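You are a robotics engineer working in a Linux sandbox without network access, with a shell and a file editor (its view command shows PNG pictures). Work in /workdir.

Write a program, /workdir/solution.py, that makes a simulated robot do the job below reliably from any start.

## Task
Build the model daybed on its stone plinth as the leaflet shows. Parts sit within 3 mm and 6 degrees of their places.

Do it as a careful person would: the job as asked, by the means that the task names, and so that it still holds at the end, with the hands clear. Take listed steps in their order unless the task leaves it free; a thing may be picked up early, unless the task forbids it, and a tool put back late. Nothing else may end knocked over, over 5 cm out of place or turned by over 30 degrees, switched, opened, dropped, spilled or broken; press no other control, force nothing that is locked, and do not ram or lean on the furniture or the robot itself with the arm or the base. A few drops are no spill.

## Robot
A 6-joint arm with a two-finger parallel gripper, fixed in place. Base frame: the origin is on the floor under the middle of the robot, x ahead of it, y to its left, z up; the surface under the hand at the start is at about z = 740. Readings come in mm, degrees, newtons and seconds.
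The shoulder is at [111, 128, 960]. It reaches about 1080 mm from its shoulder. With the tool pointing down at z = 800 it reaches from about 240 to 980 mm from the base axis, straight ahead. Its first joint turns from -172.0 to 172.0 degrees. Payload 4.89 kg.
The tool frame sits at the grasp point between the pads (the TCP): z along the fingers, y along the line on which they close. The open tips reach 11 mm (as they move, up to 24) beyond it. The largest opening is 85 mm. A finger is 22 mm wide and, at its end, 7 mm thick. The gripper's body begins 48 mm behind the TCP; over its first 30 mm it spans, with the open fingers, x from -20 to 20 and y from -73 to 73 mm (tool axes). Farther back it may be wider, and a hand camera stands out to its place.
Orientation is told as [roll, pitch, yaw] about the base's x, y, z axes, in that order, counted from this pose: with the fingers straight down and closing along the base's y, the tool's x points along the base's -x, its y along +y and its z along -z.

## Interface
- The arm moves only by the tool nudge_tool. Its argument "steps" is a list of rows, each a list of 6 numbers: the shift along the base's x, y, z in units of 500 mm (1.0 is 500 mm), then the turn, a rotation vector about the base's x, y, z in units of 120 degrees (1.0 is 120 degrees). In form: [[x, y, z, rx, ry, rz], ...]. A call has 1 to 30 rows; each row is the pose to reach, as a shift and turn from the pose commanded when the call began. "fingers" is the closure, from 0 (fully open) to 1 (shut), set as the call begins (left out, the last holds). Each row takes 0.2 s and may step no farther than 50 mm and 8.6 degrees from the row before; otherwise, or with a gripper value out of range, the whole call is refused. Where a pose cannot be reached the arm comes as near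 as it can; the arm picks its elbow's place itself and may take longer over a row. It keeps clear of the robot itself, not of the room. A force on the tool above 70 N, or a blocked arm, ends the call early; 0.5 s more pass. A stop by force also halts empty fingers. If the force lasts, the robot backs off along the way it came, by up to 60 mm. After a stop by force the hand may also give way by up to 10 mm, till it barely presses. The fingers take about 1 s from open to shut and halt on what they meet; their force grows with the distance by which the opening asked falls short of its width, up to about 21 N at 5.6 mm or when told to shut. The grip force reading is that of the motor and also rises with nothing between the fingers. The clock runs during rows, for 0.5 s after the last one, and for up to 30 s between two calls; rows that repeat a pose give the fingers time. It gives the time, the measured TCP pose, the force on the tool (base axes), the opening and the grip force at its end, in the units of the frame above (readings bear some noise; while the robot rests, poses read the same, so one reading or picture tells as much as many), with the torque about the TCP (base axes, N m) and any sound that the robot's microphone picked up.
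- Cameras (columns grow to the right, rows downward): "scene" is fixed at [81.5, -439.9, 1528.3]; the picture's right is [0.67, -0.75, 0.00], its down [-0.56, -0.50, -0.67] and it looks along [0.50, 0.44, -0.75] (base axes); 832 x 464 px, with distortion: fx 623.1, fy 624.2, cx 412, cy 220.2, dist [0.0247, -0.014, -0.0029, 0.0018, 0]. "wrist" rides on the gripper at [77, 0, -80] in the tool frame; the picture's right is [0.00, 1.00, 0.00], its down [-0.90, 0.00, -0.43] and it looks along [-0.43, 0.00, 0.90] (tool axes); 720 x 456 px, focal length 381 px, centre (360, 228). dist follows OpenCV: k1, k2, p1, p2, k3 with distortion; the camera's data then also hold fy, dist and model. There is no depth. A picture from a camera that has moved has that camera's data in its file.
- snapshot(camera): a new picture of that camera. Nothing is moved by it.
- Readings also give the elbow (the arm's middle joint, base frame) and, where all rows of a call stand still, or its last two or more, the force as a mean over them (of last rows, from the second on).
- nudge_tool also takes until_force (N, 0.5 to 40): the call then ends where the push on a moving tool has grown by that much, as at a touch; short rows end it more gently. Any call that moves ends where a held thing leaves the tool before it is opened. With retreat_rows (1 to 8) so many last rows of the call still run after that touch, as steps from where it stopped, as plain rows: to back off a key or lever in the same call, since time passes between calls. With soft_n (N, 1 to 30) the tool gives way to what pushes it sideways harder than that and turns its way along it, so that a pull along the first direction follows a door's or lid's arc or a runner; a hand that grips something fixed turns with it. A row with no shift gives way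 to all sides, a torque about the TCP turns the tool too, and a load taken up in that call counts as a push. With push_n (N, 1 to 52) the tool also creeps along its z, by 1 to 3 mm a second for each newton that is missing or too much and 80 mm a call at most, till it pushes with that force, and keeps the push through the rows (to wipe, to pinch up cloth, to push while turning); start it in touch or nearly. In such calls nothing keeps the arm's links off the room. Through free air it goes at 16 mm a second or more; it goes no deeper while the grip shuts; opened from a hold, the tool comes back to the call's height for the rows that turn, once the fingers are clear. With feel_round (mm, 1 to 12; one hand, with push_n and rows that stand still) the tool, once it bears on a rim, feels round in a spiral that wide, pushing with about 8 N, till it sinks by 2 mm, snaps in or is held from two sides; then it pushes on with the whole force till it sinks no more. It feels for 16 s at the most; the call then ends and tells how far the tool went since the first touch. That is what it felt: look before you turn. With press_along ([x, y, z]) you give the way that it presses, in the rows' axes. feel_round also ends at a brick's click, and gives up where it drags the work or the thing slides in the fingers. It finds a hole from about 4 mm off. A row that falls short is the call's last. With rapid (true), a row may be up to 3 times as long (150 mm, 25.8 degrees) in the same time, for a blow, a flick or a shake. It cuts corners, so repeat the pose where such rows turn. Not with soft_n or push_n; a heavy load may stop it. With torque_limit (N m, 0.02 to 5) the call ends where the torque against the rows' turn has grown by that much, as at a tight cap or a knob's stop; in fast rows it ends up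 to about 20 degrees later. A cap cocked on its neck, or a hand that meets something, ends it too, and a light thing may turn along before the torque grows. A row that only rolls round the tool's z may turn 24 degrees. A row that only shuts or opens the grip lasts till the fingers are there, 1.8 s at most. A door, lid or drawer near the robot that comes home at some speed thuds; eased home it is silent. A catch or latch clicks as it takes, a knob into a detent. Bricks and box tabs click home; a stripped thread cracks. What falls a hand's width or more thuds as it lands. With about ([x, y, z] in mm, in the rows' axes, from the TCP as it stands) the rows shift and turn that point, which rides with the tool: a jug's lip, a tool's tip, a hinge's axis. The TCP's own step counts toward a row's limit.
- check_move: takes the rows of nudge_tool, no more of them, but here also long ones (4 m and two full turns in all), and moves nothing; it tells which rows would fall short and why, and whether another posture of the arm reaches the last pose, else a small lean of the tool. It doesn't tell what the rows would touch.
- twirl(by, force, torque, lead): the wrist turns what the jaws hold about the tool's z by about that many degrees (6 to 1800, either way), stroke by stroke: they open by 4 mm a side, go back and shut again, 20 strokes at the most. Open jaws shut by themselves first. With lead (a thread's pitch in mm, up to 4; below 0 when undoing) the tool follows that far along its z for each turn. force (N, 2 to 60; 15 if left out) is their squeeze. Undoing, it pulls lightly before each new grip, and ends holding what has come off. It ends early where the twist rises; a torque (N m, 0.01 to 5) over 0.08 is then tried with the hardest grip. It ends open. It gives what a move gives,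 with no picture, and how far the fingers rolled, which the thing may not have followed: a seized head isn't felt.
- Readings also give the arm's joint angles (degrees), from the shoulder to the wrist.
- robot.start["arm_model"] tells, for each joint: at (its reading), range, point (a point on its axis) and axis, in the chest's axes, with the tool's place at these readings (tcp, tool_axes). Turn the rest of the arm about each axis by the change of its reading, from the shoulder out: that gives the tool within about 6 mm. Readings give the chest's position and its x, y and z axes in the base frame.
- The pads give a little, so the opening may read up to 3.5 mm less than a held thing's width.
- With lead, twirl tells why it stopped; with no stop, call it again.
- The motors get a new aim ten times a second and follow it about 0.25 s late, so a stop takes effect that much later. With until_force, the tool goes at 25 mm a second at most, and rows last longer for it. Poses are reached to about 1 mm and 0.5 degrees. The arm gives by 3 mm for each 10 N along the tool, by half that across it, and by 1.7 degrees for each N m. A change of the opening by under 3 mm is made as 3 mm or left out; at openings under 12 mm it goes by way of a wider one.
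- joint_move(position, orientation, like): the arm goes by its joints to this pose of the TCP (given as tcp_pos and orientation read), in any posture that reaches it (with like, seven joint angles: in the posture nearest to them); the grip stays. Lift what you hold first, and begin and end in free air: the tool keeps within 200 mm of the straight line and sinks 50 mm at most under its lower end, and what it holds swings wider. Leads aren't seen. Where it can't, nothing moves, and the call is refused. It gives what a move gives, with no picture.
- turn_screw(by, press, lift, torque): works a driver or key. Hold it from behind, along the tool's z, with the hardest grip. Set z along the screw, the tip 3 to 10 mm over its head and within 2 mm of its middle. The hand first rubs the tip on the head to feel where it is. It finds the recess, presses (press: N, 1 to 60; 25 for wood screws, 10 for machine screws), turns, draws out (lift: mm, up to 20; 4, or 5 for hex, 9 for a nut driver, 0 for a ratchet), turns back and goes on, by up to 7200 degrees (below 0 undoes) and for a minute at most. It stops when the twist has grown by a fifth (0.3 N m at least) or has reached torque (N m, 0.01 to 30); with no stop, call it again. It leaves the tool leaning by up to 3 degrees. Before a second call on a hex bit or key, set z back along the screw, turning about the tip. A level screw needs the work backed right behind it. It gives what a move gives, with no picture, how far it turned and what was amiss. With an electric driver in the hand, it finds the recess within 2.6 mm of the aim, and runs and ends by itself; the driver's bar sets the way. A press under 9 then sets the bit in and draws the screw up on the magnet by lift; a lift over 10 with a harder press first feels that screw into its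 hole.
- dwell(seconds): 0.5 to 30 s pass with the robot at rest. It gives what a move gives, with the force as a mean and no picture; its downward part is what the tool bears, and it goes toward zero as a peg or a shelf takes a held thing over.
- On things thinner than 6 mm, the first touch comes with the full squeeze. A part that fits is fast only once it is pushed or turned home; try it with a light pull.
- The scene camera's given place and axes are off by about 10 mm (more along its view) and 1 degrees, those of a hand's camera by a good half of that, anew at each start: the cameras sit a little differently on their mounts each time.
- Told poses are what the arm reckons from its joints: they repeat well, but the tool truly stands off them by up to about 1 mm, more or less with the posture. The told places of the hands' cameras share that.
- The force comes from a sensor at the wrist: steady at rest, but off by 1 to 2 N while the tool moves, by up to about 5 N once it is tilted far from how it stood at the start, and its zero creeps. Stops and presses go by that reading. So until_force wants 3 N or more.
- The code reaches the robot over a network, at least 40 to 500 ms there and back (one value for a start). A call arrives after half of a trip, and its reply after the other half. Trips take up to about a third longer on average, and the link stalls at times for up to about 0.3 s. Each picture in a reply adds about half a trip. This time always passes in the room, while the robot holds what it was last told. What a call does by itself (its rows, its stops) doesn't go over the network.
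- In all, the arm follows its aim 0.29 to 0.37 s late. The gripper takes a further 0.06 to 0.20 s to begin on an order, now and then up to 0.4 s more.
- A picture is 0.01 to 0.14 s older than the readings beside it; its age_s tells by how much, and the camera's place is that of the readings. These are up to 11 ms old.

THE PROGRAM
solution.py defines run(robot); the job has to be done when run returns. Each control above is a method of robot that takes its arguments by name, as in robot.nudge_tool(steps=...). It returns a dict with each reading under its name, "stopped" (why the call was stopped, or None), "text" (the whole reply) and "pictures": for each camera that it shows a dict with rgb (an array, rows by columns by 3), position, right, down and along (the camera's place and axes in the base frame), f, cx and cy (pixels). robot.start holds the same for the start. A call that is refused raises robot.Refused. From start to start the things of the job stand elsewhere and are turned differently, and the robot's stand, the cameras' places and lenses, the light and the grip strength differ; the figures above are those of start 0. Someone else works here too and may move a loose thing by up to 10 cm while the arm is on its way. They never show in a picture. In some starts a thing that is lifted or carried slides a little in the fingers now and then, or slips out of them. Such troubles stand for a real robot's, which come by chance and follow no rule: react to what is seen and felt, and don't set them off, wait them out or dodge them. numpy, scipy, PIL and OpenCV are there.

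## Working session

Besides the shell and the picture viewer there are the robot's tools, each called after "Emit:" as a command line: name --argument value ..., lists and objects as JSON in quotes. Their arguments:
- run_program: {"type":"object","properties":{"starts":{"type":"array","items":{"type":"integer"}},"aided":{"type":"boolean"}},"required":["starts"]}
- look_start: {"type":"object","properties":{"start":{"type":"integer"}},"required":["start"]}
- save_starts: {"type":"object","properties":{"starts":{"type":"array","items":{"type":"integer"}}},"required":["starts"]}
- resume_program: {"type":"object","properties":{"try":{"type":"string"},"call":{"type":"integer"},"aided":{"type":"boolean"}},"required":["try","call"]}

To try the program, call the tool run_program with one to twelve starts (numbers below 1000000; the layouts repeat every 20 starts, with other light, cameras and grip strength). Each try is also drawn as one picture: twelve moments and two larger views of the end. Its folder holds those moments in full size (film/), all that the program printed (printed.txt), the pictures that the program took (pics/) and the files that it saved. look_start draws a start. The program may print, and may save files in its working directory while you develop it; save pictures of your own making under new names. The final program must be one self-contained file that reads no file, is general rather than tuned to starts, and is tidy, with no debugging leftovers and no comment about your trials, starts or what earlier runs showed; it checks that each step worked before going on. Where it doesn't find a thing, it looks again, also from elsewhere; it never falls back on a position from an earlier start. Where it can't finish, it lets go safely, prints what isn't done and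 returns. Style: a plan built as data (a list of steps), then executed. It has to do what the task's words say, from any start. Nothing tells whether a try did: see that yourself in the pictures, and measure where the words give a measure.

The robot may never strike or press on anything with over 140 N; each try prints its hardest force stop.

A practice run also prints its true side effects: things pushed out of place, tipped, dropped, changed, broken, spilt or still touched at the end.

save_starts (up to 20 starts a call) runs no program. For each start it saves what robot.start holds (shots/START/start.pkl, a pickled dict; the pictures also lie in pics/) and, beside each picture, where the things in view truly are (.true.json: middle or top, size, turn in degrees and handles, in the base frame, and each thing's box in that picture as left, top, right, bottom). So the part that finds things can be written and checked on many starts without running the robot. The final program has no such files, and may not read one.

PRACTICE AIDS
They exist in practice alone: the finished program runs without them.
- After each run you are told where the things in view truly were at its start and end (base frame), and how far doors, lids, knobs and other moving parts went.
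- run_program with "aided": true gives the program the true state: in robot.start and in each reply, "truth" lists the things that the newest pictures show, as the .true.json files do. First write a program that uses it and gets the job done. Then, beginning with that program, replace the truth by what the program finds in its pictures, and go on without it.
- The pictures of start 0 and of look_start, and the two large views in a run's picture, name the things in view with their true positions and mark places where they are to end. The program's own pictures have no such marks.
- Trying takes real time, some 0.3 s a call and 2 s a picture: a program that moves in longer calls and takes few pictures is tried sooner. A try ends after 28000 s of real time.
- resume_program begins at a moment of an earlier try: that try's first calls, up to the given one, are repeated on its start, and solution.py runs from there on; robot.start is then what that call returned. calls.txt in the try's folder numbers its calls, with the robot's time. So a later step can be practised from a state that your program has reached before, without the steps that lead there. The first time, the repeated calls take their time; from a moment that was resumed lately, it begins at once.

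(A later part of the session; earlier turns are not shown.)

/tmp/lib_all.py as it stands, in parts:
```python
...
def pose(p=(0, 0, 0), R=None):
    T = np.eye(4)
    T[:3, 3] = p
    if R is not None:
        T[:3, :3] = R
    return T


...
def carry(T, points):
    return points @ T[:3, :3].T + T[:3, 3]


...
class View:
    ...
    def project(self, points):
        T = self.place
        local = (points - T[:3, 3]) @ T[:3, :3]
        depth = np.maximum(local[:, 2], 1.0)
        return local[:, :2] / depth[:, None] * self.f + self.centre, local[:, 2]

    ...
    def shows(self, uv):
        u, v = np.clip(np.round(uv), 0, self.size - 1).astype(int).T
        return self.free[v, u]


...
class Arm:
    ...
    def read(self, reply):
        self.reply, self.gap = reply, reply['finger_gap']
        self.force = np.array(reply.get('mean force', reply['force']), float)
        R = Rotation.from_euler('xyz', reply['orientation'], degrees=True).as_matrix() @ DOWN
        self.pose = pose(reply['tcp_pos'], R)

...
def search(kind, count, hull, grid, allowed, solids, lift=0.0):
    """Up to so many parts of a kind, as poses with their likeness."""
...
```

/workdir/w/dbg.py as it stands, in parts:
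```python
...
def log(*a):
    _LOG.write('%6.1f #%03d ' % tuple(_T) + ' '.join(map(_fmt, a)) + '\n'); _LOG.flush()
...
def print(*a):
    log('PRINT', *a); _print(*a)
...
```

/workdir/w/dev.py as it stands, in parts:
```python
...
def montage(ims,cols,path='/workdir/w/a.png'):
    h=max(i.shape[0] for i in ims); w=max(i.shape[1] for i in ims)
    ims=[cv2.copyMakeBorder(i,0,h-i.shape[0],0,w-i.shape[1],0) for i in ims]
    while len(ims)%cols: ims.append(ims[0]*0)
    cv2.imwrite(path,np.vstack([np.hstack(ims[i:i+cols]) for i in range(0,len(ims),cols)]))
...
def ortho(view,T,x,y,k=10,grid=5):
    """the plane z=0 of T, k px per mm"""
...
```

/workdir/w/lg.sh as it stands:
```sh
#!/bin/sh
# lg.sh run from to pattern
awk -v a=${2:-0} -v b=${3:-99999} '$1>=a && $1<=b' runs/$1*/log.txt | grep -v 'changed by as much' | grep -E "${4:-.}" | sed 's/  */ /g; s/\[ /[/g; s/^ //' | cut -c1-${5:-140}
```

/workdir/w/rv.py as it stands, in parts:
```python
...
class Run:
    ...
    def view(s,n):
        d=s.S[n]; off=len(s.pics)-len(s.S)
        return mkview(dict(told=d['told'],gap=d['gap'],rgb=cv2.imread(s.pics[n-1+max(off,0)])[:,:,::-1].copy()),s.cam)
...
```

```bash
cd /workdir && cat w/dev.py; w/lg.sh 013_start16 680 900 'STEP|took|held|in |pressed|inspect|confirm' 150
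```

```text
import glob,os,pickle,sys,json,time
_here=os.path.dirname(os.path.abspath(__file__)) if '__file__' in globals() else '/workdir/w'
_src=''.join(open(f).read() for f in sorted(glob.glob('/workdir/src/*.py')))
open('/tmp/lib_all.py','w').write(_src)
exec(compile(_src,'/tmp/lib_all.py','exec'),globals())
np.set_printoptions(precision=2,suppress=True,linewidth=160)
def gam(im,g=0.7): return (255*(np.clip(im,0,255)/255.)**g).astype(np.uint8)
def montage(ims,cols,path='/workdir/w/a.png'):
    h=max(i.shape[0] for i in ims); w=max(i.shape[1] for i in ims)
    ims=[cv2.copyMakeBorder(i,0,h-i.shape[0],0,w-i.shape[1],0) for i in ims]
    while len(ims)%cols: ims.append(ims[0]*0)
    cv2.imwrite(path,np.vstack([np.hstack(ims[i:i+cols]) for i in range(0,len(ims),cols)]))
def overlay(view,items,size=480,pad=12,draw=True):
    """items: list of (solid,T); crop round the first"""
    s,T=items[0]
    uv,_=view.project(carry(T,s.corners)); lo=uv.min(0)-pad; hi=uv.max(0)+pad
    lo=np.maximum(lo,0); hi=np.minimum(hi,view.size)
    if (hi<=lo+4).any(): return np.zeros((size,size,3),np.uint8)
    k=size/max(hi-lo)
    M=np.array([[k,0,-lo[0]*k],[0,k,-lo[1]*k]])
    im=cv2.warpAffine(gam(view.rgb[:,:,::-1]),M,tuple(int(v) for v in (hi-lo)*k),flags=cv2.INTER_CUBIC)
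    for s,T in items if draw else []:
        e=seen_edges(s,T,view)
        if e is None: continue
        for p,o in zip(e.uv,e.outline):
            cv2.circle(im,tuple(int(round(v*16)) for v in (p-lo)*k),14,(0,255,0) if o else (255,200,0),-1,cv2.LINE_AA,4)
    return im
def ortho(view,T,x,y,k=10,grid=5):
    """the plane z=0 of T, k px per mm"""
    gx,gy=np.meshgrid(np.arange(x[0],x[1],1/k),np.arange(y[1],y[0],-1/k))
    uv,_=view.project(carry(T,np.c_[gx.ravel(),gy.ravel(),0*gx.ravel()]))
    uv=uv.reshape(*gx.shape,2).astype(np.float32)
    im=gam(cv2.remap(np.ascontiguousarray(view.rgb[:,:,::-1]),uv[...,0],uv[...,1],cv2.INTER_CUBIC),0.55)
    for a in np.arange(np.ceil(x[0]/grid)*grid,x[1],grid):
        for b in np.arange(np.ceil(y[0]/grid)*grid,y[1],grid):
            cv2.circle(im,(int(round((a-x[0])*k)),int(round((y[1]-b)*k))),1,(0,255,0) if a and b else (255,0,0),-1)
        if a%(2*grid)==0: cv2.putText(im,'%d'%a,(int((a-x[0])*k)-8,im.shape[0]-3),0,.35,(255,255,255))
    for b in np.arange(np.ceil(y[0]/grid)*grid,y[1],grid):
        if b%(2*grid)==0: cv2.putText(im,'%d'%b,(0,int((y[1]-b)*k)+4),0,.35,(255,255,255))
    return im
def mkview(d,cam):
    T=d['told']; v=View(dict(rgb=d['rgb'],position=T[:3,3],right=T[:3,0],down=T[:3,1],along=T[:3,2],f=380.8,cx=360.,cy=228.),cam,d['gap']); return v
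def loadrun(name,P):
    L=pickle.load(open(glob.glob(f'/workdir/runs/{name}*/log.pkl')[0],'rb'))
    cam=Camera(table_chroma(L[0][1]['rgb'])); D={}
    for t,d in L: D.setdefault(t,[]).append(mkview(d,cam) if 'told' in d else d)
    P,r=calibrate(cam,D['cal'],P,(14,10,8,4,3,2,2))
    print('cal',P[:3,3],cam.seat[:3,3],np.degrees(rotation_vector(cam.seat[:3,:3])),r)
    for k in D:
        for v in D[k]:
            if isinstance(v,View): v.mask_hand()
    return D,cam,P
def loadlog(pat):
    L=pickle.load(open(sorted(glob.glob(f'/workdir/runs/{pat}/log.pkl'))[-1],'rb')); D={}; cam=None
    for t,d in L:
        if isinstance(d,dict) and 'png' in d:
            d['rgb']=cv2.imdecode(d['png'],1)
            cam=cam or Camera(table_chroma(d['rgb']))
            D.setdefault(t,[]).append(mkview(d,cam))
        else: D[t]=d
    return D,cam
def loadsurvey(st,run='0*'):
    D,cam=loadlog(f'{run}_start{st}')
    V=D['over'][1:]+D['cal']
    P=spot_plinth(V[0])[0]
    P,e=calibrate(cam,V,P,(20,14,10,8,4,3,2,2)); D['P']=P; D['err']=e
    for v in D['survey']+D['over']: v.mask_hand()
    return D,cam
def mosaic(views,S,xr,yr,z,k=2):
    gx,gy=np.meshgrid(np.arange(xr[0],xr[1],1/k),np.arange(yr[1],yr[0],-1/k))
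    pts=carry(S,np.c_[gx.ravel(),gy.ravel(),0*gx.ravel()+z]); best=np.full(len(pts),1e9); out=np.zeros((len(pts),3),np.uint8)
    for v in views:
        uv,d=v.project(pts); ok=v.shows(uv)&(d>20); c=np.linalg.norm(pts[:,:2]-v.place[:2,3],axis=1); m=ok&(c<best); best[m]=c[m]
        u=uv.reshape(*gx.shape,2).astype(np.float32)
        out[m]=cv2.remap(np.ascontiguousarray(v.rgb[:,:,::-1]),u[...,0],u[...,1],cv2.INTER_CUBIC).reshape(-1,3)[m]
    im=gam(out.reshape(*gx.shape,3),.8).copy()
    for a in np.arange(np.ceil(xr[0]/50)*50,xr[1],50):
        cv2.putText(im,'%d'%a,(int((a-xr[0])*k)-12,im.shape[0]-3),0,.4,(255,255,255))
        for b in np.arange(np.ceil(yr[0]/50)*50,yr[1],50):
            cv2.circle(im,(int(round((a-xr[0])*k)),int(round((yr[1]-b)*k))),2,(255,0,0),-1); cv2.putText(im,'%d'%b,(0,int((yr[1]-b)*k)+4),0,.4,(255,255,255))
    return im
def truth_of(st):
    return json.load(open(f'/workdir/shots/{st%20}/pics/000_scene.true.json'))['things']
def report(kind,T,score,tr):
    m=carry(T,kind.solid.middle); c=[t for t in tr if kind.name.split()[-1] in t['name'] and kind.name.split()[0] in t['name']]
    t=min(c,key=lambda t:np.linalg.norm(m-t['centre'])) if c else None
    s=f"{kind.name:12s} {m.round(1)} yaw {bearing(T[:3,0]):7.1f} tilt {slope(T[:3,2]):5.1f} score {score:.2f}"
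    if t and np.linalg.norm(m-t['centre'])<30: s+=f"  err {(m-t['centre']).round(1)} yaw {t['yaw']} tilt {t['tilt']}"
    return s
683.3 #127 in short -2.85 force [0.9 0.1 -1.4] at [0. 0.36 -2.78 -0.1 -0.1 0.09]
686.8 #128 inspect [-0.16 0.78 0.12 0.54 0.15 -0.09] 0.51 0.51
686.8 #128 STEP armrest (-106 -5 58) from [555. -112. 758.] cost 2.5 w8 tip[0, 0, 30] tilt 0/0 gaps 26/20 drop 5.5
694.2 #129 confirm [1.21 0.27 -0.03] 0.12 0.96
700.0 #129 took short 0.35 error [0.26 -0.08 0.35] gap 8.00 force [0.32 0.13 -0.08]
701.8 #130 held [-0.33 0.12 0.95 -0.02 -1.87 -0.07] 0.84 0.95 0.95
706.8 #131 held [0. -0.02 -1.58 0. 2.06 -0. ] 0.49 0.57 0.58
710.8 #132 held [0. 0. -0.05 -0. 0.04 0. ] 0.48 0.48 0.47
713.8 #133 held [0. 0.01 0.05 -0. -0.04 0. ] 0.48 0.48 0.49
716.8 #133 in short -0.24 force [1.3 0. 0. ] at [0.19 0.34 -0.24 0. -0.04 -0.21]
725.2 #133 pressed 0.24 [-0.7 -0.7 5.6]
727.0 #134 inspect [0.05 0.45 -0.09 0.21 0.06 -0.2 ] 0.43 0.49
727.0 #134 STEP armrest (106 -5 58) from [555. -66. 758.] cost 2.5 w8 tip[0, 0, 30] tilt 1/0 gaps 26/20 drop 5.5
731.5 #135 confirm [0.91 0.3 0. ] 0.12 0.94
737.2 #135 took short -0.25 error [0.32 -0.57 -0.04] gap 8.00 force [0.55 0.45 -0.73]
739.0 #136 held [-0.41 0.11 0.39 0.03 -1.37 -0.09] 0.84 0.94 0.94
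741.5 #137 held [0. 0. -0.6 -0. 0.74 0. ] 0.43 0.46 0.51
745.7 #138 held [0. 0.01 0.01 -0. -0.02 0. ] 0.46 0.47 0.51
748.7 #139 held [0. 0.01 0.33 -0. -0.41 0. ] 0.46 0.48 0.50
751.6 #140 held [0. 0.01 -0.18 -0. 0.22 0. ] 0.44 0.45 0.50
754.5 #141 held [0. 0.01 0.01 -0. -0.03 0. ] 0.46 0.46 0.50
757.5 #141 in short 1.22 force [2.2 0.7 1.9] at [0.69 0.03 1.22 0.14 -0.19 0.14]
766.2 #141 pressed 0.21 [1.1 0.3 -0.8]
767.9 #142 inspect [0.67 0.09 -0.14 0.03 0.14 -0.27] 0.32 0.36
```

```bash
cd /workdir && w/lg.sh 013_start10 940 1100 '.' 150 | head -60
```

```text
940.8 #205 held [0. 0.01 -3.21 0. -0.43 0.01] 0.30 0.46 0.52
940.8 #205 model [0.47 -0.36 0.06] 0.05 0.47
940.8 #205 miss [0.19 0.95 4.19]
943.1 #206 held [0. 0.02 -1.76 0. -0.11 0.01] 0.39 0.48 0.49
943.1 #206 model [-0.15 -0.16 0.14] 0.01 0.47
943.1 #206 miss [1.09 0.98 4.08]
945.4 #207 held [-0. 0. -3.17 0. -0.94 0. ] 0.32 0.46 0.48
945.4 #207 model [0.04 0.26 0.02] 0.02 0.46
945.4 #207 miss [1.34 1.18 10.25]
950.2 #207 in short 2.82 force [0. 1.7 2.4] at [0.31 0.86 2.93 -0.18 -0.12 -0.03]
958.0 #207 pressed -1.93 [-0.2 0.3 3.5]
959.7 #208 model [-0.93 1.13 -0.18] 0.62 0.56
959.7 #208 inspect [-0.54 -0.22 0.36 -2.4 0.2 -0.76] 0.41 0.46
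959.7 #208 STEP armrest (-106 -5 58) from [555. -212. 760.] cost 2.5 w8 tip[0, 0, 30] tilt 0/0 gaps 26/20 drop 5.5
964.8 #209 confirm [0.12 -0.05 -0.01] 0.14 0.87
970.0 #209 took short -0.21 error [0.34 -0.24 -0.21] gap 8.10 force [0.68 0.71 0.16]
971.8 #209 !stopped stopped in row 4: the held thing left the tool; the commanded pose is now the measured one
971.8 #209 !lost armrest [555.56 -211.67 820.43] goal [411.98 141.92 798.35] gap 0.00
973.5 #209 PRINT Trying again: the armrest is not in the fingers
988.2 #213 check armrest [555.73 -165.45 758. ] [-1.44 -0.39 1.39 -0. 0. -0.39] 0.79
988.2 #213 found armrest [578.36 -200.39 755.47] -24 tilt 90 0.90
988.2 #213 missing []
988.2 #213 STEP armrest (-106 -5 58) from [554. -166. 758.] cost 2.5 w8 tip[0, 0, 30] tilt 0/0 gaps 26/20 drop 5.5
991.9 #214 confirm [1.07 0.31 -0.03] 0.17 0.90
997.0 #214 took short 0.15 error [-0.36 -0.03 0.15] gap 8.10 force [0.17 0.62 0.54]
998.7 #215 held [-0.68 -0. 0.81 0.03 -1.25 -0.27] 0.79 0.87 0.87
1004.1 #216 held [-0. -0. -0.51 0. 0.88 -0. ] 0.37 0.42 0.50
1004.1 #216 model [0.21 0.04 -0.36] 0.00 0.67
1004.1 #216 miss [0.59 0.14 2.04]
1008.1 #217 held [-0. -0. -0.05 0. 0.05 -0. ] 0.33 0.33 0.39
1008.1 #217 model [-0.31 0.34 -0.31] 0.01 0.60
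1008.1 #217 miss [0.61 0.09 0.32]
1010.3 #218 held [0. -0. -0.04 0. 0.03 -0. ] 0.31 0.32 0.38
1010.3 #218 model [0.1 0.1 -0.23] 0.01 0.65
1010.3 #218 miss [0.41 0.91 0.39]
1012.8 #219 held [-0. -0. -0.05 0. 0.04 -0. ] 0.35 0.35 0.41
1012.8 #219 model [-0.05 -0.07 -0.09] 0.01 0.68
1012.8 #219 miss [0.73 0.63 0.94]
1015.2 #220 held [-0. -0. -0.04 0. 0.02 -0. ] 0.31 0.31 0.36
1015.2 #220 model [-0.01 -0.16 -0.01] 0.04 0.68
1015.2 #220 miss [0.28 0.58 0.98]
1019.4 #220 in short 2.02 force [-0.3 -0.5 6.9] at [0.46 0.02 2.02 0.1 0.09 -0.23]
1027.3 #220 pressed 8.92 [0. 0.7 2.3]
1028.9 #220 PRINT Trying again: the armrest stands proud
1044.6 #224 model [0.6 0.14 0.02] 0.07 0.62
1044.6 #224 check armrest [412.51 142.26 815.36] [-7.2 -5.9 8.31 -4.82 11.63 -0.47] 0.39
1044.6 #224 seated 0.31 [-7.2 -5.9 8.31 -4.82 11.63 -0.47]
1044.6 #224 check bolster [432.67 146.91 823.5 ] [0.32 -7.09 0.93 0. -0. -0.64] 0.71
1044.6 #224 seated 0.18 [0.32 -7.09 0.93 0. -0. -0.64]
1044.6 #224 check cushion [468.65 145.74 822.92] [0.35 -0.9 -0.61 0. -0. -0.74] 0.55
1044.6 #224 seated 0.44 [0.35 -0.9 -0.61 0. -0. -0.74]
1044.6 #224 check bolster [604.58 141.33 823.59] [1.78 -2.68 0.26 2.87 -4.51 0.86] 0.61
1044.6 #224 seated 0.17 [1.78 -2.68 0.26 2.87 -4.51 0.86]
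1044.6 #224 check low table [518.62 144.12 828.04] [0.93 -9.18 0.18 0. 0. 0.04] 0.35
1044.6 #224 seated 0.08 [0.93 -9.18 0.18 0. 0. 0.04]
1044.6 #224 check cushion [568.6 142.5 822.97] [-0.27 -1.18 -0.11 0. -0. -0.01] 0.47
1044.6 #224 seated 0.32 [-0.27 -1.18 -0.11 0. -0. -0.01]
1044.6 #224 missing ['low table']
1044.6 #224 STEP bolster (-86 0 76) None
1044.6 #224 park bolster from [606. 138. 824.] cost 1.7 w16 tip[-24, 0, 6] tilt 5/0 gaps 28/28 drop 0
```

```bash
cd /workdir && cat > w/t8.py <<'E'
exec(open('/workdir/w/rv.py').read().split("if __name__")[0])
R=Run('013_start10'); S=R.S[213]['bench']
ims=[]
for n in range(205,226):
    v=R.view(n); uv,d=v.project(carry(S,np.array([[272,-250,12.],[0,0,12.]])))
    print(n,uv.round().tolist(),d.round(), v.shows(uv))
ims=[ortho(R.view(n),S@pose((0,0,12)),(225,320),(-300,-200),7) for n in (211,215)]
montage(ims,2)
E
python3 w/t8.py
```

```text
205 [[-252.0, 302.0], [249.0, 490.0]] [236. 372.] [False False]
206 [[-260.0, 304.0], [248.0, 492.0]] [233. 370.] [False False]
207 [[-265.0, 301.0], [247.0, 490.0]] [232. 371.] [False False]
208 [[-125.0, 240.0], [265.0, 426.0]] [297. 428.] [False False]
209 [[405.0, 201.0], [728.0, 498.0]] [196. 303.] [ True False]
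210 [[360.0, 191.0], [771.0, -261.0]] [298. 229.] [ True False]
211 [[386.0, 211.0], [803.0, 383.0]] [304. 312.] [ True False]
212 [[378.0, 239.0], [363.0, 577.0]] [309. 400.] [ True False]
213 [[386.0, 207.0], [730.0, 333.0]] [299. 372.] [ True False]
214 [[313.0, 206.0], [671.0, 501.0]] [195. 302.] [ True False]
215 [[313.0, 202.0], [671.0, 497.0]] [195. 303.] [ True False]
216 [[-249.0, -1035.0], [-333.0, 104.0]] [ 98. 218.] [False False]
217 [[-502.0, -1531.0], [-436.0, 103.0]] [ 68. 189.] [False False]
218 [[-508.0, -1533.0], [-438.0, 104.0]] [ 68. 189.] [False False]
219 [[-538.0, -1568.0], [-428.0, 107.0]] [ 66. 191.] [False False]
220 [[-518.0, -1553.0], [-441.0, 104.0]] [ 67. 188.] [False False]
221 [[275.0, 497.0], [595.0, 464.0]] [447. 431.] [False False]
222 [[-15.0, 244.0], [176.0, 563.0]] [366. 388.] [False False]
223 [[157.0, -234.0], [-72.0, 149.0]] [279. 348.] [False False]
224 [[-10.0, 207.0], [230.0, 408.0]] [370. 542.] [False  True]
225 [[593.0, -1090.0], [57.0, 111.0]] [ 88. 239.] [False  True]
```

View /workdir/w/a.png

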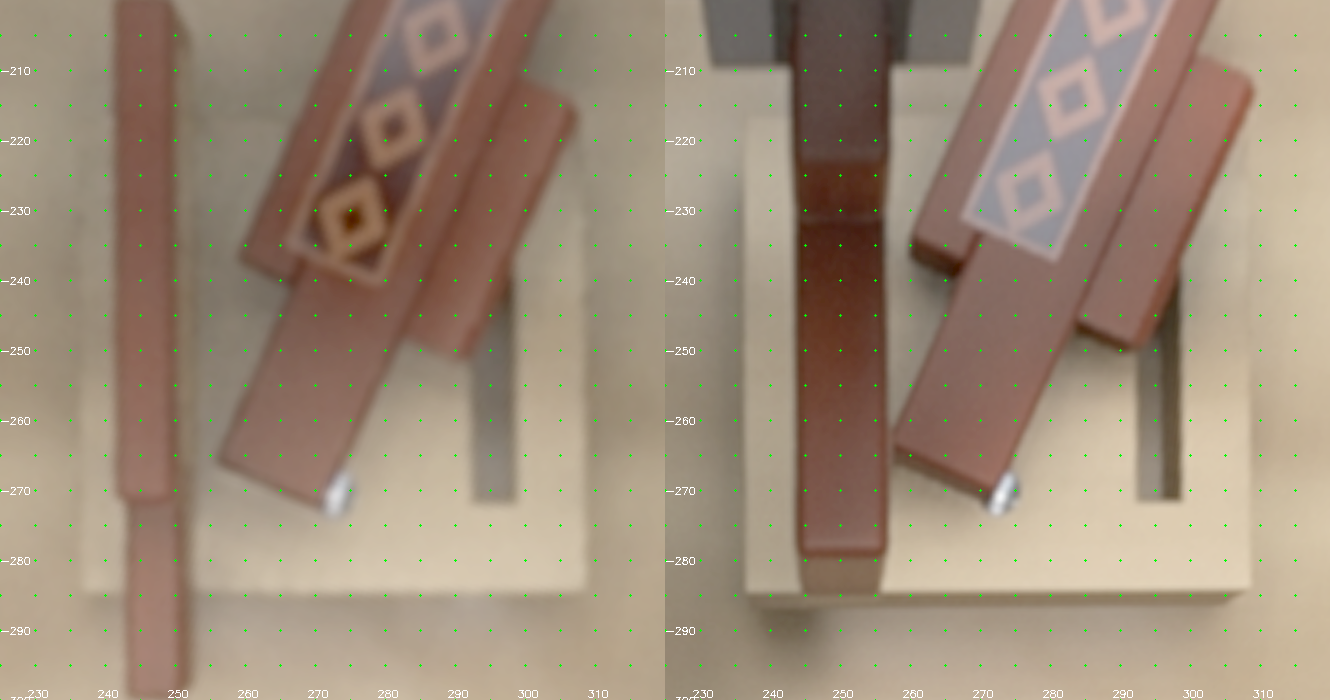

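```bash
cd /workdir && w/lg.sh 013_start10 150 420 'STEP|took|held| in |PRINT|found|!|miss' 130 | head -70; ls runs/013_start10; tail -c 1800 runs/013_start10/printed.txt
```

```text
150.7 #035 PRINT Trying again: the leg is not in the fingers
164.2 #039 found leg [658.47 -24.53 749. ] 25 tilt 90 0.87
164.2 #039 found leg [718.87 -76.47 749. ] 15 tilt 90 0.82
164.2 #039 missing []
164.2 #039 STEP leg (-104.00 45.00 6) from [569. -282. 771.] cost 0.1 w18 tip[4, 0, 19] tilt 0/0 gaps 36/30 drop 0.0
181.4 #040 took short -0.34 error [-0.59 0.5 -0.24] gap 17.70 force [0.72 -0.16 0.57]
183.0 #041 held [-0.3 0.02 -0.17 0.28 0.11 -0.05] 0.56 0.83 0.83
191.5 #042 held [-0. -0. -0.06 0. -0.23 0. ] 0.51 0.52 0.52
191.5 #042 miss [0.28 1.61 0.36]
193.9 #043 held [0. -0. 0.18 -0. 0.43 -0. ] 0.49 0.50 0.50
193.9 #043 miss [0.74 0.15 0.76]
196.2 #044 held [0. -0. 0.2 -0. 0.53 -0. ] 0.49 0.49 0.49
196.2 #044 miss [0.32 0.04 0.75]
199.1 #044 in short -0.68 force [-0.2 0.2 1.5] at [0.56 0.64 -0.68 0.52 0.01 0.18]
202.3 #045 STEP leg (104.00 -45.00 6) from [719. -76. 749.] cost 5.3 w18 tip[0, 0, 24] tilt 40/50 gaps 36/30 drop 0.0
213.5 #046 took short -0.07 error [-0.38 0.08 0.1 ] gap 17.90 force [-1.14 0. 1.4 ]
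215.1 #047 held [0. -0. -0.36 0. 0.13 -0. ] 0.25 0.48 0.48
220.9 #048 held [-0. -0. 0.2 -0. -0.18 -0. ] 0.76 0.74 0.73
220.9 #048 miss [0.52 2.25 0.19]
222.7 #049 held [-0. -0. 0.25 -0. -0.24 0. ] 0.76 0.71 0.74
222.7 #049 miss [0.21 0.4 0.55]
224.7 #050 held [-0. -0. 0.14 -0. -0.1 0. ] 0.79 0.77 0.76
224.7 #050 miss [0.15 0.68 0.76]
226.5 #051 held [-0. -0. 0.09 -0. -0.06 0. ] 0.79 0.78 0.76
226.5 #051 miss [0.19 0.34 0.23]
228.9 #051 in short -0.76 force [0.1 0.8 6.6] at [0.29 -0.25 -0.66 0.33 -0.2 0.04]
232.7 #052 STEP leg (104.00 45.00 6) from [658. -25. 749.] cost 5.7 w18 tip[0, 0, 33] tilt 40/50 gaps 30/30 drop 0.0
248.8 #053 took short 0.44 error [-0.65 0.03 0.04] gap 17.90 force [-1.13 0.02 1.27]
250.4 #054 held [0. -0. -0.11 -0. 0.01 -0. ] 0.97 0.96 0.96
256.5 #055 held [-0. -0. 0.28 0. 1.34 -0. ] 0.52 0.57 0.57
256.5 #055 miss [0.92 1.33 1.15]
259.1 #056 held [0. -0. -2.83 -0. -14.75 -0. ] -0.05 0.02 0.03
259.1 #056 miss [1.57 8.91 5.71]
261.5 #057 held [0. -0.01 3.03 0. 13.12 -0. ] 0.30 0.80 0.80
261.5 #057 miss [2.38 7.58 4.56]
263.8 #058 held [-0. -0. -2.89 -0. 14.93 -0. ] 0.07 0.16 0.16
263.8 #058 miss [0.19 8.18 5.19]
266.4 #059 held [-0. 0. 0.17 0. -0.04 0. ] -0.10 -0.10 -0.10
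266.4 #059 miss [6.38 1.1 0.14]
270.2 #059 in short 10.84 force [1.1 0.6 -0.2] at [-0.53 -0.12 10.8 -0.1 0.05 0.19]
271.6 #060 held [-0. 0. 0.03 0. -0.01 0. ] -0.10 -0.10 -0.10
273.7 #061 held [-0. 0. 0.16 0. -0.05 -0. ] -0.10 -0.10 -0.10
273.7 #061 miss [1.46 0.67 0.23]
275.9 #062 held [0. 0. -0.12 0. 0.04 -0. ] -0.10 -0.11 -0.11
275.9 #062 miss [0.13 0.3 0.35]
278.3 #062 in short 10.45 force [0.5 0.3 -0.3] at [0.49 -0.11 10.41 -0.09 0.01 -0.24]
279.7 #063 held [0. -0. -0.13 0. 0.04 -0. ] -0.10 -0.11 -0.11
281.8 #064 held [-0. 0. 0.15 0. -0.05 -0. ] -0.10 -0.10 -0.10
281.8 #064 miss [0.25 0.18 0.16]
285.1 #064 in short 9.64 force [1.1 -0.2 -0.6] at [-1.05 0.98 9.76 0.31 -0.06 -0.21]
286.5 #065 held [-0. -0. 0.14 0. -0.04 -0. ] -0.10 -0.10 -0.10
288.5 #066 held [-0. 0. 0.05 -0. -0.02 -0. ] -0.10 -0.10 -0.10
288.5 #066 miss [1.75 0.63 0.44]
290.9 #067 held [0. 0. -0.21 0. 0.07 0. ] -0.10 -0.11 -0.11
290.9 #067 miss [0.33 0.68 0.11]
293.2 #068 held [0. 0. -0.03 -0. 0.01 0. ] -0.10 -0.11 -0.11
293.2 #068 miss [1.86 0.54 0.19]
295.5 #069 held [0. -0. -0.03 -0. 0.02 0. ] -0.10 -0.11 -0.11
295.5 #069 miss [0.92 0.13 0.4 ]
300.3 #069 in short 8.81 force [0.8 0.1 0.1] at [0.44 -0.71 8.98 0.43 -0.26 0.08]
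301.7 #070 held [0. 0. -0.04 -0. 0.01 0. ] -0.10 -0.11 -0.11
303.9 #071 held [0. 0. -0.06 0. 0.02 -0. ] -0.10 -0.11 -0.11
303.9 #071 miss [0.52 0.17 0.43]
307.4 #071 in short 9.01 force [0.5 1. -0.3] at [0.29 -0.61 8.94 -0.19 0.18 0.19]
308.8 #072 held [0. 0. -0.04 0. -0.01 -0. ] -0.10 -0.10 -0.10
311.0 #073 held [-0. 0. 0.16 0. -0.03 0. ] -0.10 -0.10 -0.10
311.0 #073 miss [1.4 0.36 0.18]
313.3 #074 held [-0. -0. 0.01 0. -0.01 -0. ] -0.10 -0.10 -0.10
313.3 #074 miss [1.14 0.37 0.63]
315.7 #075 held [0. 0. -0.05 0. 0.02 0. ] -0.10 -0.11 -0.11
calls.txt
film
film.png
log.txt
pics
printed.txt
solution.py
state.pkl
Trying again: the leg is not in the fingers
Trying again: the leg does not go in
Trying again: the hand was stopped: stopped in row 5: the arm was blocked (forearm on something outside); the commanded pose is now the measured one
Trying again: the bolster is not in the fingers
Trying again: the low table is not in the fingers
Trying again: the cushion is not in the fingers
Trying again: the armrest is not in the fingers
Trying again: the armrest stands proud
Trying again: the bolster is not where it was
Trying again: there is no way to take the bolster
Trying again: there is no way to take the bolster
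Trying again: there is no way to take the bolster
Trying again: there is no way to take the bolster
Trying again: there is no way to take the bolster
Trying again: there is no way to take the bolster
Trying again: there is no way to take the bolster
Trying again: there is no way to take the bolster
Giving up: there is no way to take the bolster. Not put in: bolster, bolster, low table, cushion, armrest
```

```bash
cd /workdir && python3 w/rv.py 013_start10 54 55 56 57 58 59 -c 250 130 470 370 -k 2 -w 3
```

```text
(no output)
```

View /workdir/w/a.png

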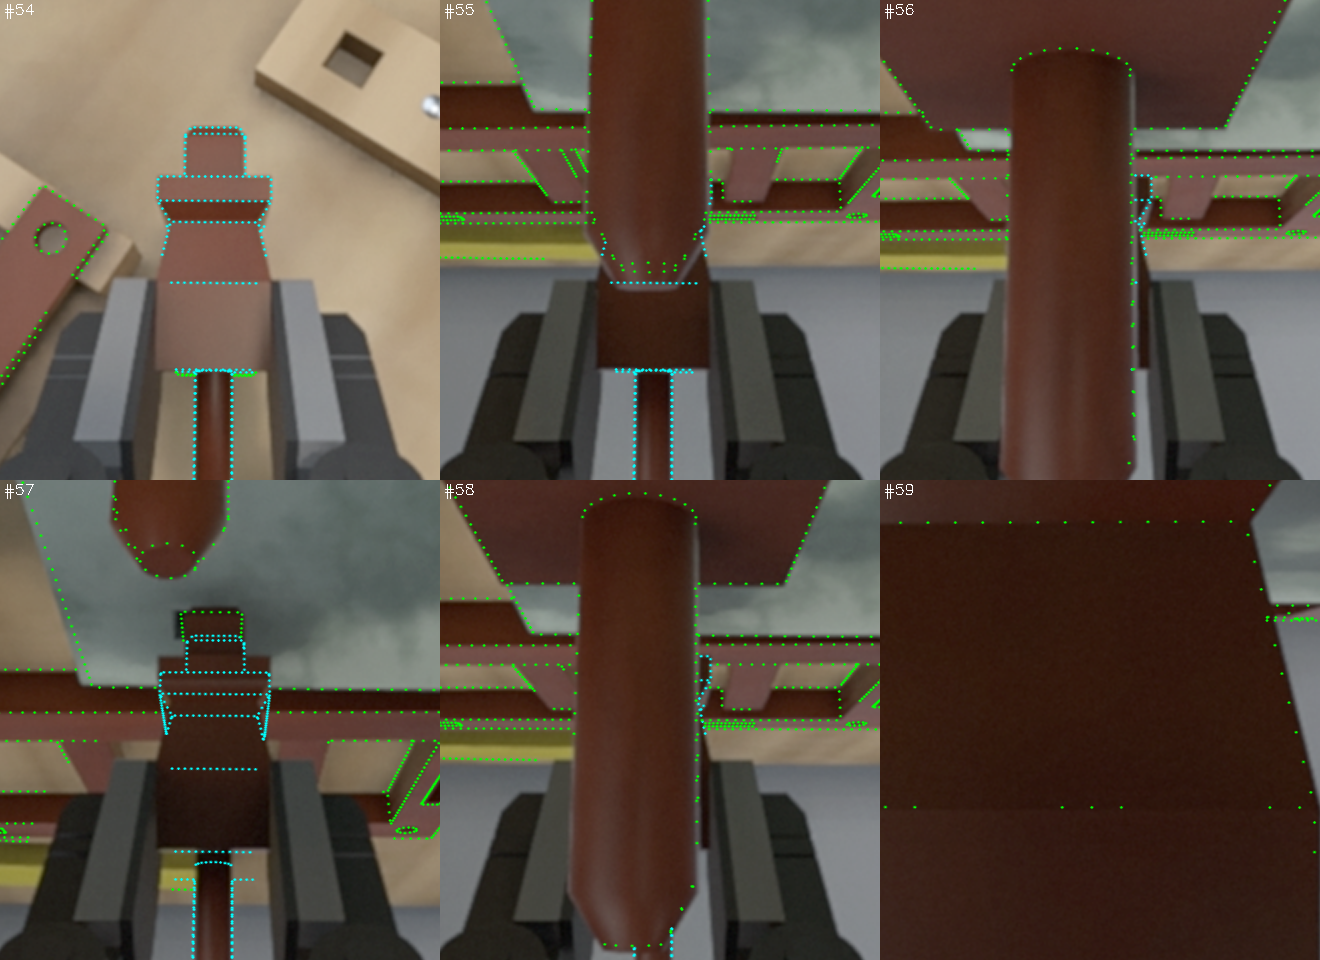

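```bash
cd /workdir && cat > w/t9.py <<'E'
import re,glob,sys,numpy as np
for f in sorted(glob.glob('/workdir/runs/01[1-9]*/log.txt')):
    step=None;t0=0;k=0
    for l in open(f):
        if 'STEP' in l or ' park ' in l: step=' '.join(l.split()[3:5])
        if ' took ' in l: t0=float(l.split()[0]);k=0
        m=re.search(r'held \[(.*?)\] (\S+) (\S+)',l)
        if m:
            v=np.array(m[1].split(),float); k+=1
            if len(v)==6 and (np.linalg.norm(v[:3])>1.3 or abs(v[4])>2) and float(m[3])>.55: print(f.split('/')[-2],l.split()[1],step,'k',k,'dt %.1f'%(float(l.split()[0])-t0),v[[0,1,2,4]],m[2],m[3])
E
python3 w/t9.py
```

```text
011_start0 #060 short apron k 2 dt 5.4 [-0.91 -0.06  1.21  0.34] 0.95 0.93
011_start0 #067 short apron k 2 dt 6.6 [-0.2   0.02 -1.73 -2.18] 0.80 0.71
011_start0 #101 long apron k 12 dt 50.6 [-0.81 -0.02 -0.29 -3.07] 0.71 0.87
011_start0 #105 long apron k 16 dt 72.7 [-0.86 -0.02 -0.2  -4.29] 0.57 0.97
011_start0 #108 long apron k 2 dt 11.0 [1.49 0.01 0.05 0.87] 0.85 0.81
011_start0 #114 long apron k 1 dt 1.8 [-0.11  0.02  0.23 -2.23] 0.73 0.83
011_start0 #126 long apron k 13 dt 41.9 [-1.31 -0.01 -0.06 -0.13] 0.83 0.90
011_start0 #129 long apron k 16 dt 57.5 [-2.62 -0.01 -0.43 -4.34] 0.58 1.01
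011_start0 #137 long apron k 7 dt 28.5 [-1.33  0.01 -0.34 -3.77] 0.60 0.93
011_start0 #141 long apron k 11 dt 42.6 [-0.58 -0.   -0.51 -3.51] 0.74 0.94
011_start0 #150 seat frame k 4 dt 12.6 [ 1.61 -0.08 -0.1   0.07] 0.78 0.56
011_start0 #152 seat frame k 6 dt 17.3 [ 1.44  0.08 -0.1   0.03] 0.77 0.56
011_start0 #153 seat frame k 7 dt 19.6 [ 1.65 -0.11 -0.1  -0.  ] 0.77 0.56
011_start0 #187 bolster (-86 k 1 dt 1.8 [-0.03 -0.08 -1.03  3.03] 0.35 0.57
011_start0 #200 bolster (86 k 1 dt 1.7 [-0.54 -0.09 -1.39  2.73] 0.43 0.60
011_start0 #252 bolster (86 k 1 dt 1.7 [-1.44 -0.03 -1.18  3.88] 0.38 0.59
011_start0 #274 cushion (-50 k 4 dt 14.7 [-1.99  0.08 -0.88 -3.35] 0.05 0.60
011_start12 #179 short apron k 1 dt 1.5 [-0.8  -0.15  1.41  0.02] 0.54 0.93
011_start12 #217 red pad k 1 dt 1.5 [ 0.   -0.13  1.43 -0.09] 0.64 1.00
011_start12 #219 red pad k 3 dt 7.3 [-0.06  0.13 -1.5   2.02] 0.72 0.65
011_start12 #220 red pad k 4 dt 8.8 [-0.06  0.2  -1.48  1.99] 0.72 0.68
011_start12 #221 red pad k 5 dt 10.2 [-0.1   0.31 -1.96  2.44] 0.72 0.67
011_start12 #227 bolster (-86 k 3 dt 8.4 [ 0.68  0.17 -1.22  0.94] 0.48 0.58
011_start12 #242 bolster (-86 k 5 dt 13.2 [ 0.81 -0.06 -1.39  1.46] 0.47 0.56
011_start12 #255 bolster (-86 k 8 dt 23.6 [ 0.84 -0.03 -1.79  2.46] 0.52 0.56
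011_start12 #258 bolster (-86 k 11 dt 34.9 [-0.83  0.27  1.35  0.14] 0.43 0.68
011_start12 #267 bolster (-86 k 8 dt 23.3 [ 0.87 -0.02 -1.76  2.45] 0.58 0.61
011_start12 #268 bolster (-86 k 9 dt 24.8 [-0.68 -0.03  1.19 -1.43] 0.56 0.67
011_start12 #275 bolster (-86 k 3 dt 8.2 [ 1.16 -0.05 -2.38  3.08] 0.62 0.67
011_start12 #276 bolster (-86 k 4 dt 9.7 [-0.76 -0.03  1.31 -1.55] 0.56 0.64
011_start12 #279 bolster (-86 k 7 dt 16.1 [ 0.61  0.05 -1.25  1.86] 0.61 0.65
011_start12 #284 bolster (-86 k 12 dt 29.5 [ 0.8   0.11 -1.54  1.76] 0.60 0.62
011_start12 #285 bolster (-86 k 13 dt 37.8 [-0.63  0.25  1.33 -1.84] 0.64 0.73
011_start12 #287 bolster (-86 k 1 dt 1.5 [-0.7   0.13  0.43 -2.09] 0.40 0.69
011_start12 #289 bolster (-86 k 3 dt 8.2 [ 1.14 -0.06 -2.26  2.98] 0.47 0.58
011_start12 #300 bolster (86 k 1 dt 1.4 [-0.28  0.06  0.17  5.94] 0.24 0.60
011_start12 #327 bolster (86 k 1 dt 1.5 [-0.82  0.09 -1.56 -0.98] 0.22 0.58
012_start0 #094 yellow pad k 1 dt 1.8 [-1.83 -0.14  0.46 -0.32] 0.69 0.84
012_start3 #063 long apron k 1 dt 1.6 [-0.83  0.12  1.67 -0.37] 0.66 0.99
012_start3 #087 yellow pad k 1 dt 1.5 [-1.04  0.01  1.21  0.15] 0.42 0.77
012_start3 #143 backrest (0 k 1 dt 1.7 [-0.    0.01  6.65  0.21] 0.36 0.91
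013_start0 #125 cushion (-50 k 1 dt 1.8 [-0.    0.   -0.86  8.03] 0.41 0.60
013_start0 #127 cushion (-50 k 3 dt 11.5 [-0.    0.   -0.9   7.83] 0.53 0.60
013_start0 #130 cushion (50 k 1 dt 1.8 [-0.   -0.   -1.15  9.12] 0.44 0.61
013_start0 #131 cushion (50 k 2 dt 8.3 [-0.    0.   -1.19  8.98] 0.42 0.59
013_start0 #132 cushion (50 k 3 dt 11.5 [-0.    0.   -1.23  8.84] 0.47 0.59
013_start0 #135 backrest (0 k 1 dt 1.8 [-0.   -0.01  2.3   0.  ] 0.89 0.94
013_start10 #031 leg (-104.00 k 2 dt 11.3 [-0.    0.    1.69  0.65] 0.12 0.73
013_start10 #057 leg (104.00 k 4 dt 12.7 [ 0.000e+00 -1.000e-02  3.030e+00  1.312e+01] 0.30 0.80
013_start10 #078 leg (104.00 k 25 dt 84.5 [ -0.4    0.08   0.16 -24.21] 0.34 0.90
013_start10 #081 leg (104.00 k 1 dt 1.6 [ 1.53 -0.06  3.32  8.73] 0.52 0.95
013_start10 #095 leg (104.00 k 15 dt 44.1 [ 0.76 -0.62  3.91 10.53] 0.10 0.80
013_start10 #101 short apron k 2 dt 6.6 [-0.65  0.2   3.49  2.79] 0.44 0.72
013_start10 #115 long apron k 2 dt 6.9 [0.01 0.   0.3  3.54] 0.67 0.88
013_start10 #126 long apron k 7 dt 22.3 [-0.01 -0.01 -0.22 -3.41] 0.66 0.86
013_start10 #127 long apron k 8 dt 24.0 [-2.05  0.01 -0.07 -0.69] 0.81 0.94
013_start10 #188 cushion (50 k 1 dt 1.6 [-0.    0.   -0.5   9.31] 0.19 0.64
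013_start10 #199 backrest (0 k 1 dt 1.6 [-0.49 -0.01  2.24  0.04] 0.85 0.94
013_start10 #201 backrest (0 k 3 dt 9.9 [  0.24   1.11  -5.59 -10.92] 0.30 0.57
013_start16 #104 bolster (86 k 1 dt 1.7 [-1.00e-02 -0.00e+00 -3.82e+00 -1.44e+01] 0.19 0.69
013_start16 #116 cushion (-50 k 3 dt 10.8 [-0.    0.   -0.99  9.2 ] 0.44 0.59
013_start16 #119 cushion (50 k 1 dt 1.8 [-0.    0.   -0.87  8.69] 0.25 0.56
013_start16 #124 backrest (0 k 1 dt 1.7 [-0.79  0.11  4.6  -0.58] 0.66 0.95
013_start16 #131 armrest (-106 k 2 dt 6.8 [ 0.   -0.02 -1.58  2.06] 0.49 0.57
```

```bash
cd /workdir && w/lg.sh 013_start16 655 690 '.' 150; grep -h 'found backrest' runs/01[23]*/log.txt; python3 w/rv.py 013_start16 123 124 125 127 -c 220 0 500 456 -k 2 -w 4
```

```text
662.8 #123 confirm [0.7 1.31 -0.07] 0.13 0.81
669.1 #123 took short 0.44 error [-0.28 -0.23 0.53] gap 8.00 force [0.82 0.36 -0.54]
670.8 #124 held [-0.79 0.11 4.6 0.01 -0.58 0. ] 0.66 0.95 0.95
673.7 #125 held [-0. -0. 1.2 -0. 0.7 -0. ] 0.35 0.39 0.44
673.7 #125 model [-0.15 0.42 -0.14] 0.12 0.79
673.7 #125 miss [0.43 0.1 2.64]
676.8 #126 held [-0. -0. 0.9 0. 0.57 -0. ] 0.39 0.39 0.46
676.8 #126 model [-0.11 -0.2 -0.07] 0.12 0.75
676.8 #126 miss [1.01 0.24 0.98]
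679.7 #127 held [-0. -0. 0.25 0. 0.08 -0. ] 0.41 0.42 0.48
679.7 #127 model [-0.16 -0.09 -0.02] 0.00 0.78
679.7 #127 miss [0.19 0.29 0.3 ]
683.3 #127 in short -2.85 force [0.9 0.1 -1.4] at [0. 0.36 -2.78 -0.1 -0.1 0.09]
686.8 #128 model [-0.16 -0.12 -0.03] 0.01 0.71
686.8 #128 inspect [-0.16 0.78 0.12 0.54 0.15 -0.09] 0.51 0.51
686.8 #128 STEP armrest (-106 -5 58) from [555. -112. 758.] cost 2.5 w8 tip[0, 0, 30] tilt 0/0 gaps 26/20 drop 5.5
  86.5 #028   found backrest [804.57  82.46 764.84] 90 tilt 0 0.74
  69.4 #028   found backrest [853.26 181.61 767.4 ] 90 tilt 0 0.59
  87.7 #028   found backrest [804.53  82.55 764.93] 90 tilt 0 0.76
  75.8 #028   found backrest [804.3   82.9  767.01] 90 tilt 0 0.57
  79.0 #028   found backrest [854.04  31.93 766.37] 90 tilt 0 0.61
  84.8 #028   found backrest [804.32 182.11 766.06] 90 tilt 0 0.71
```

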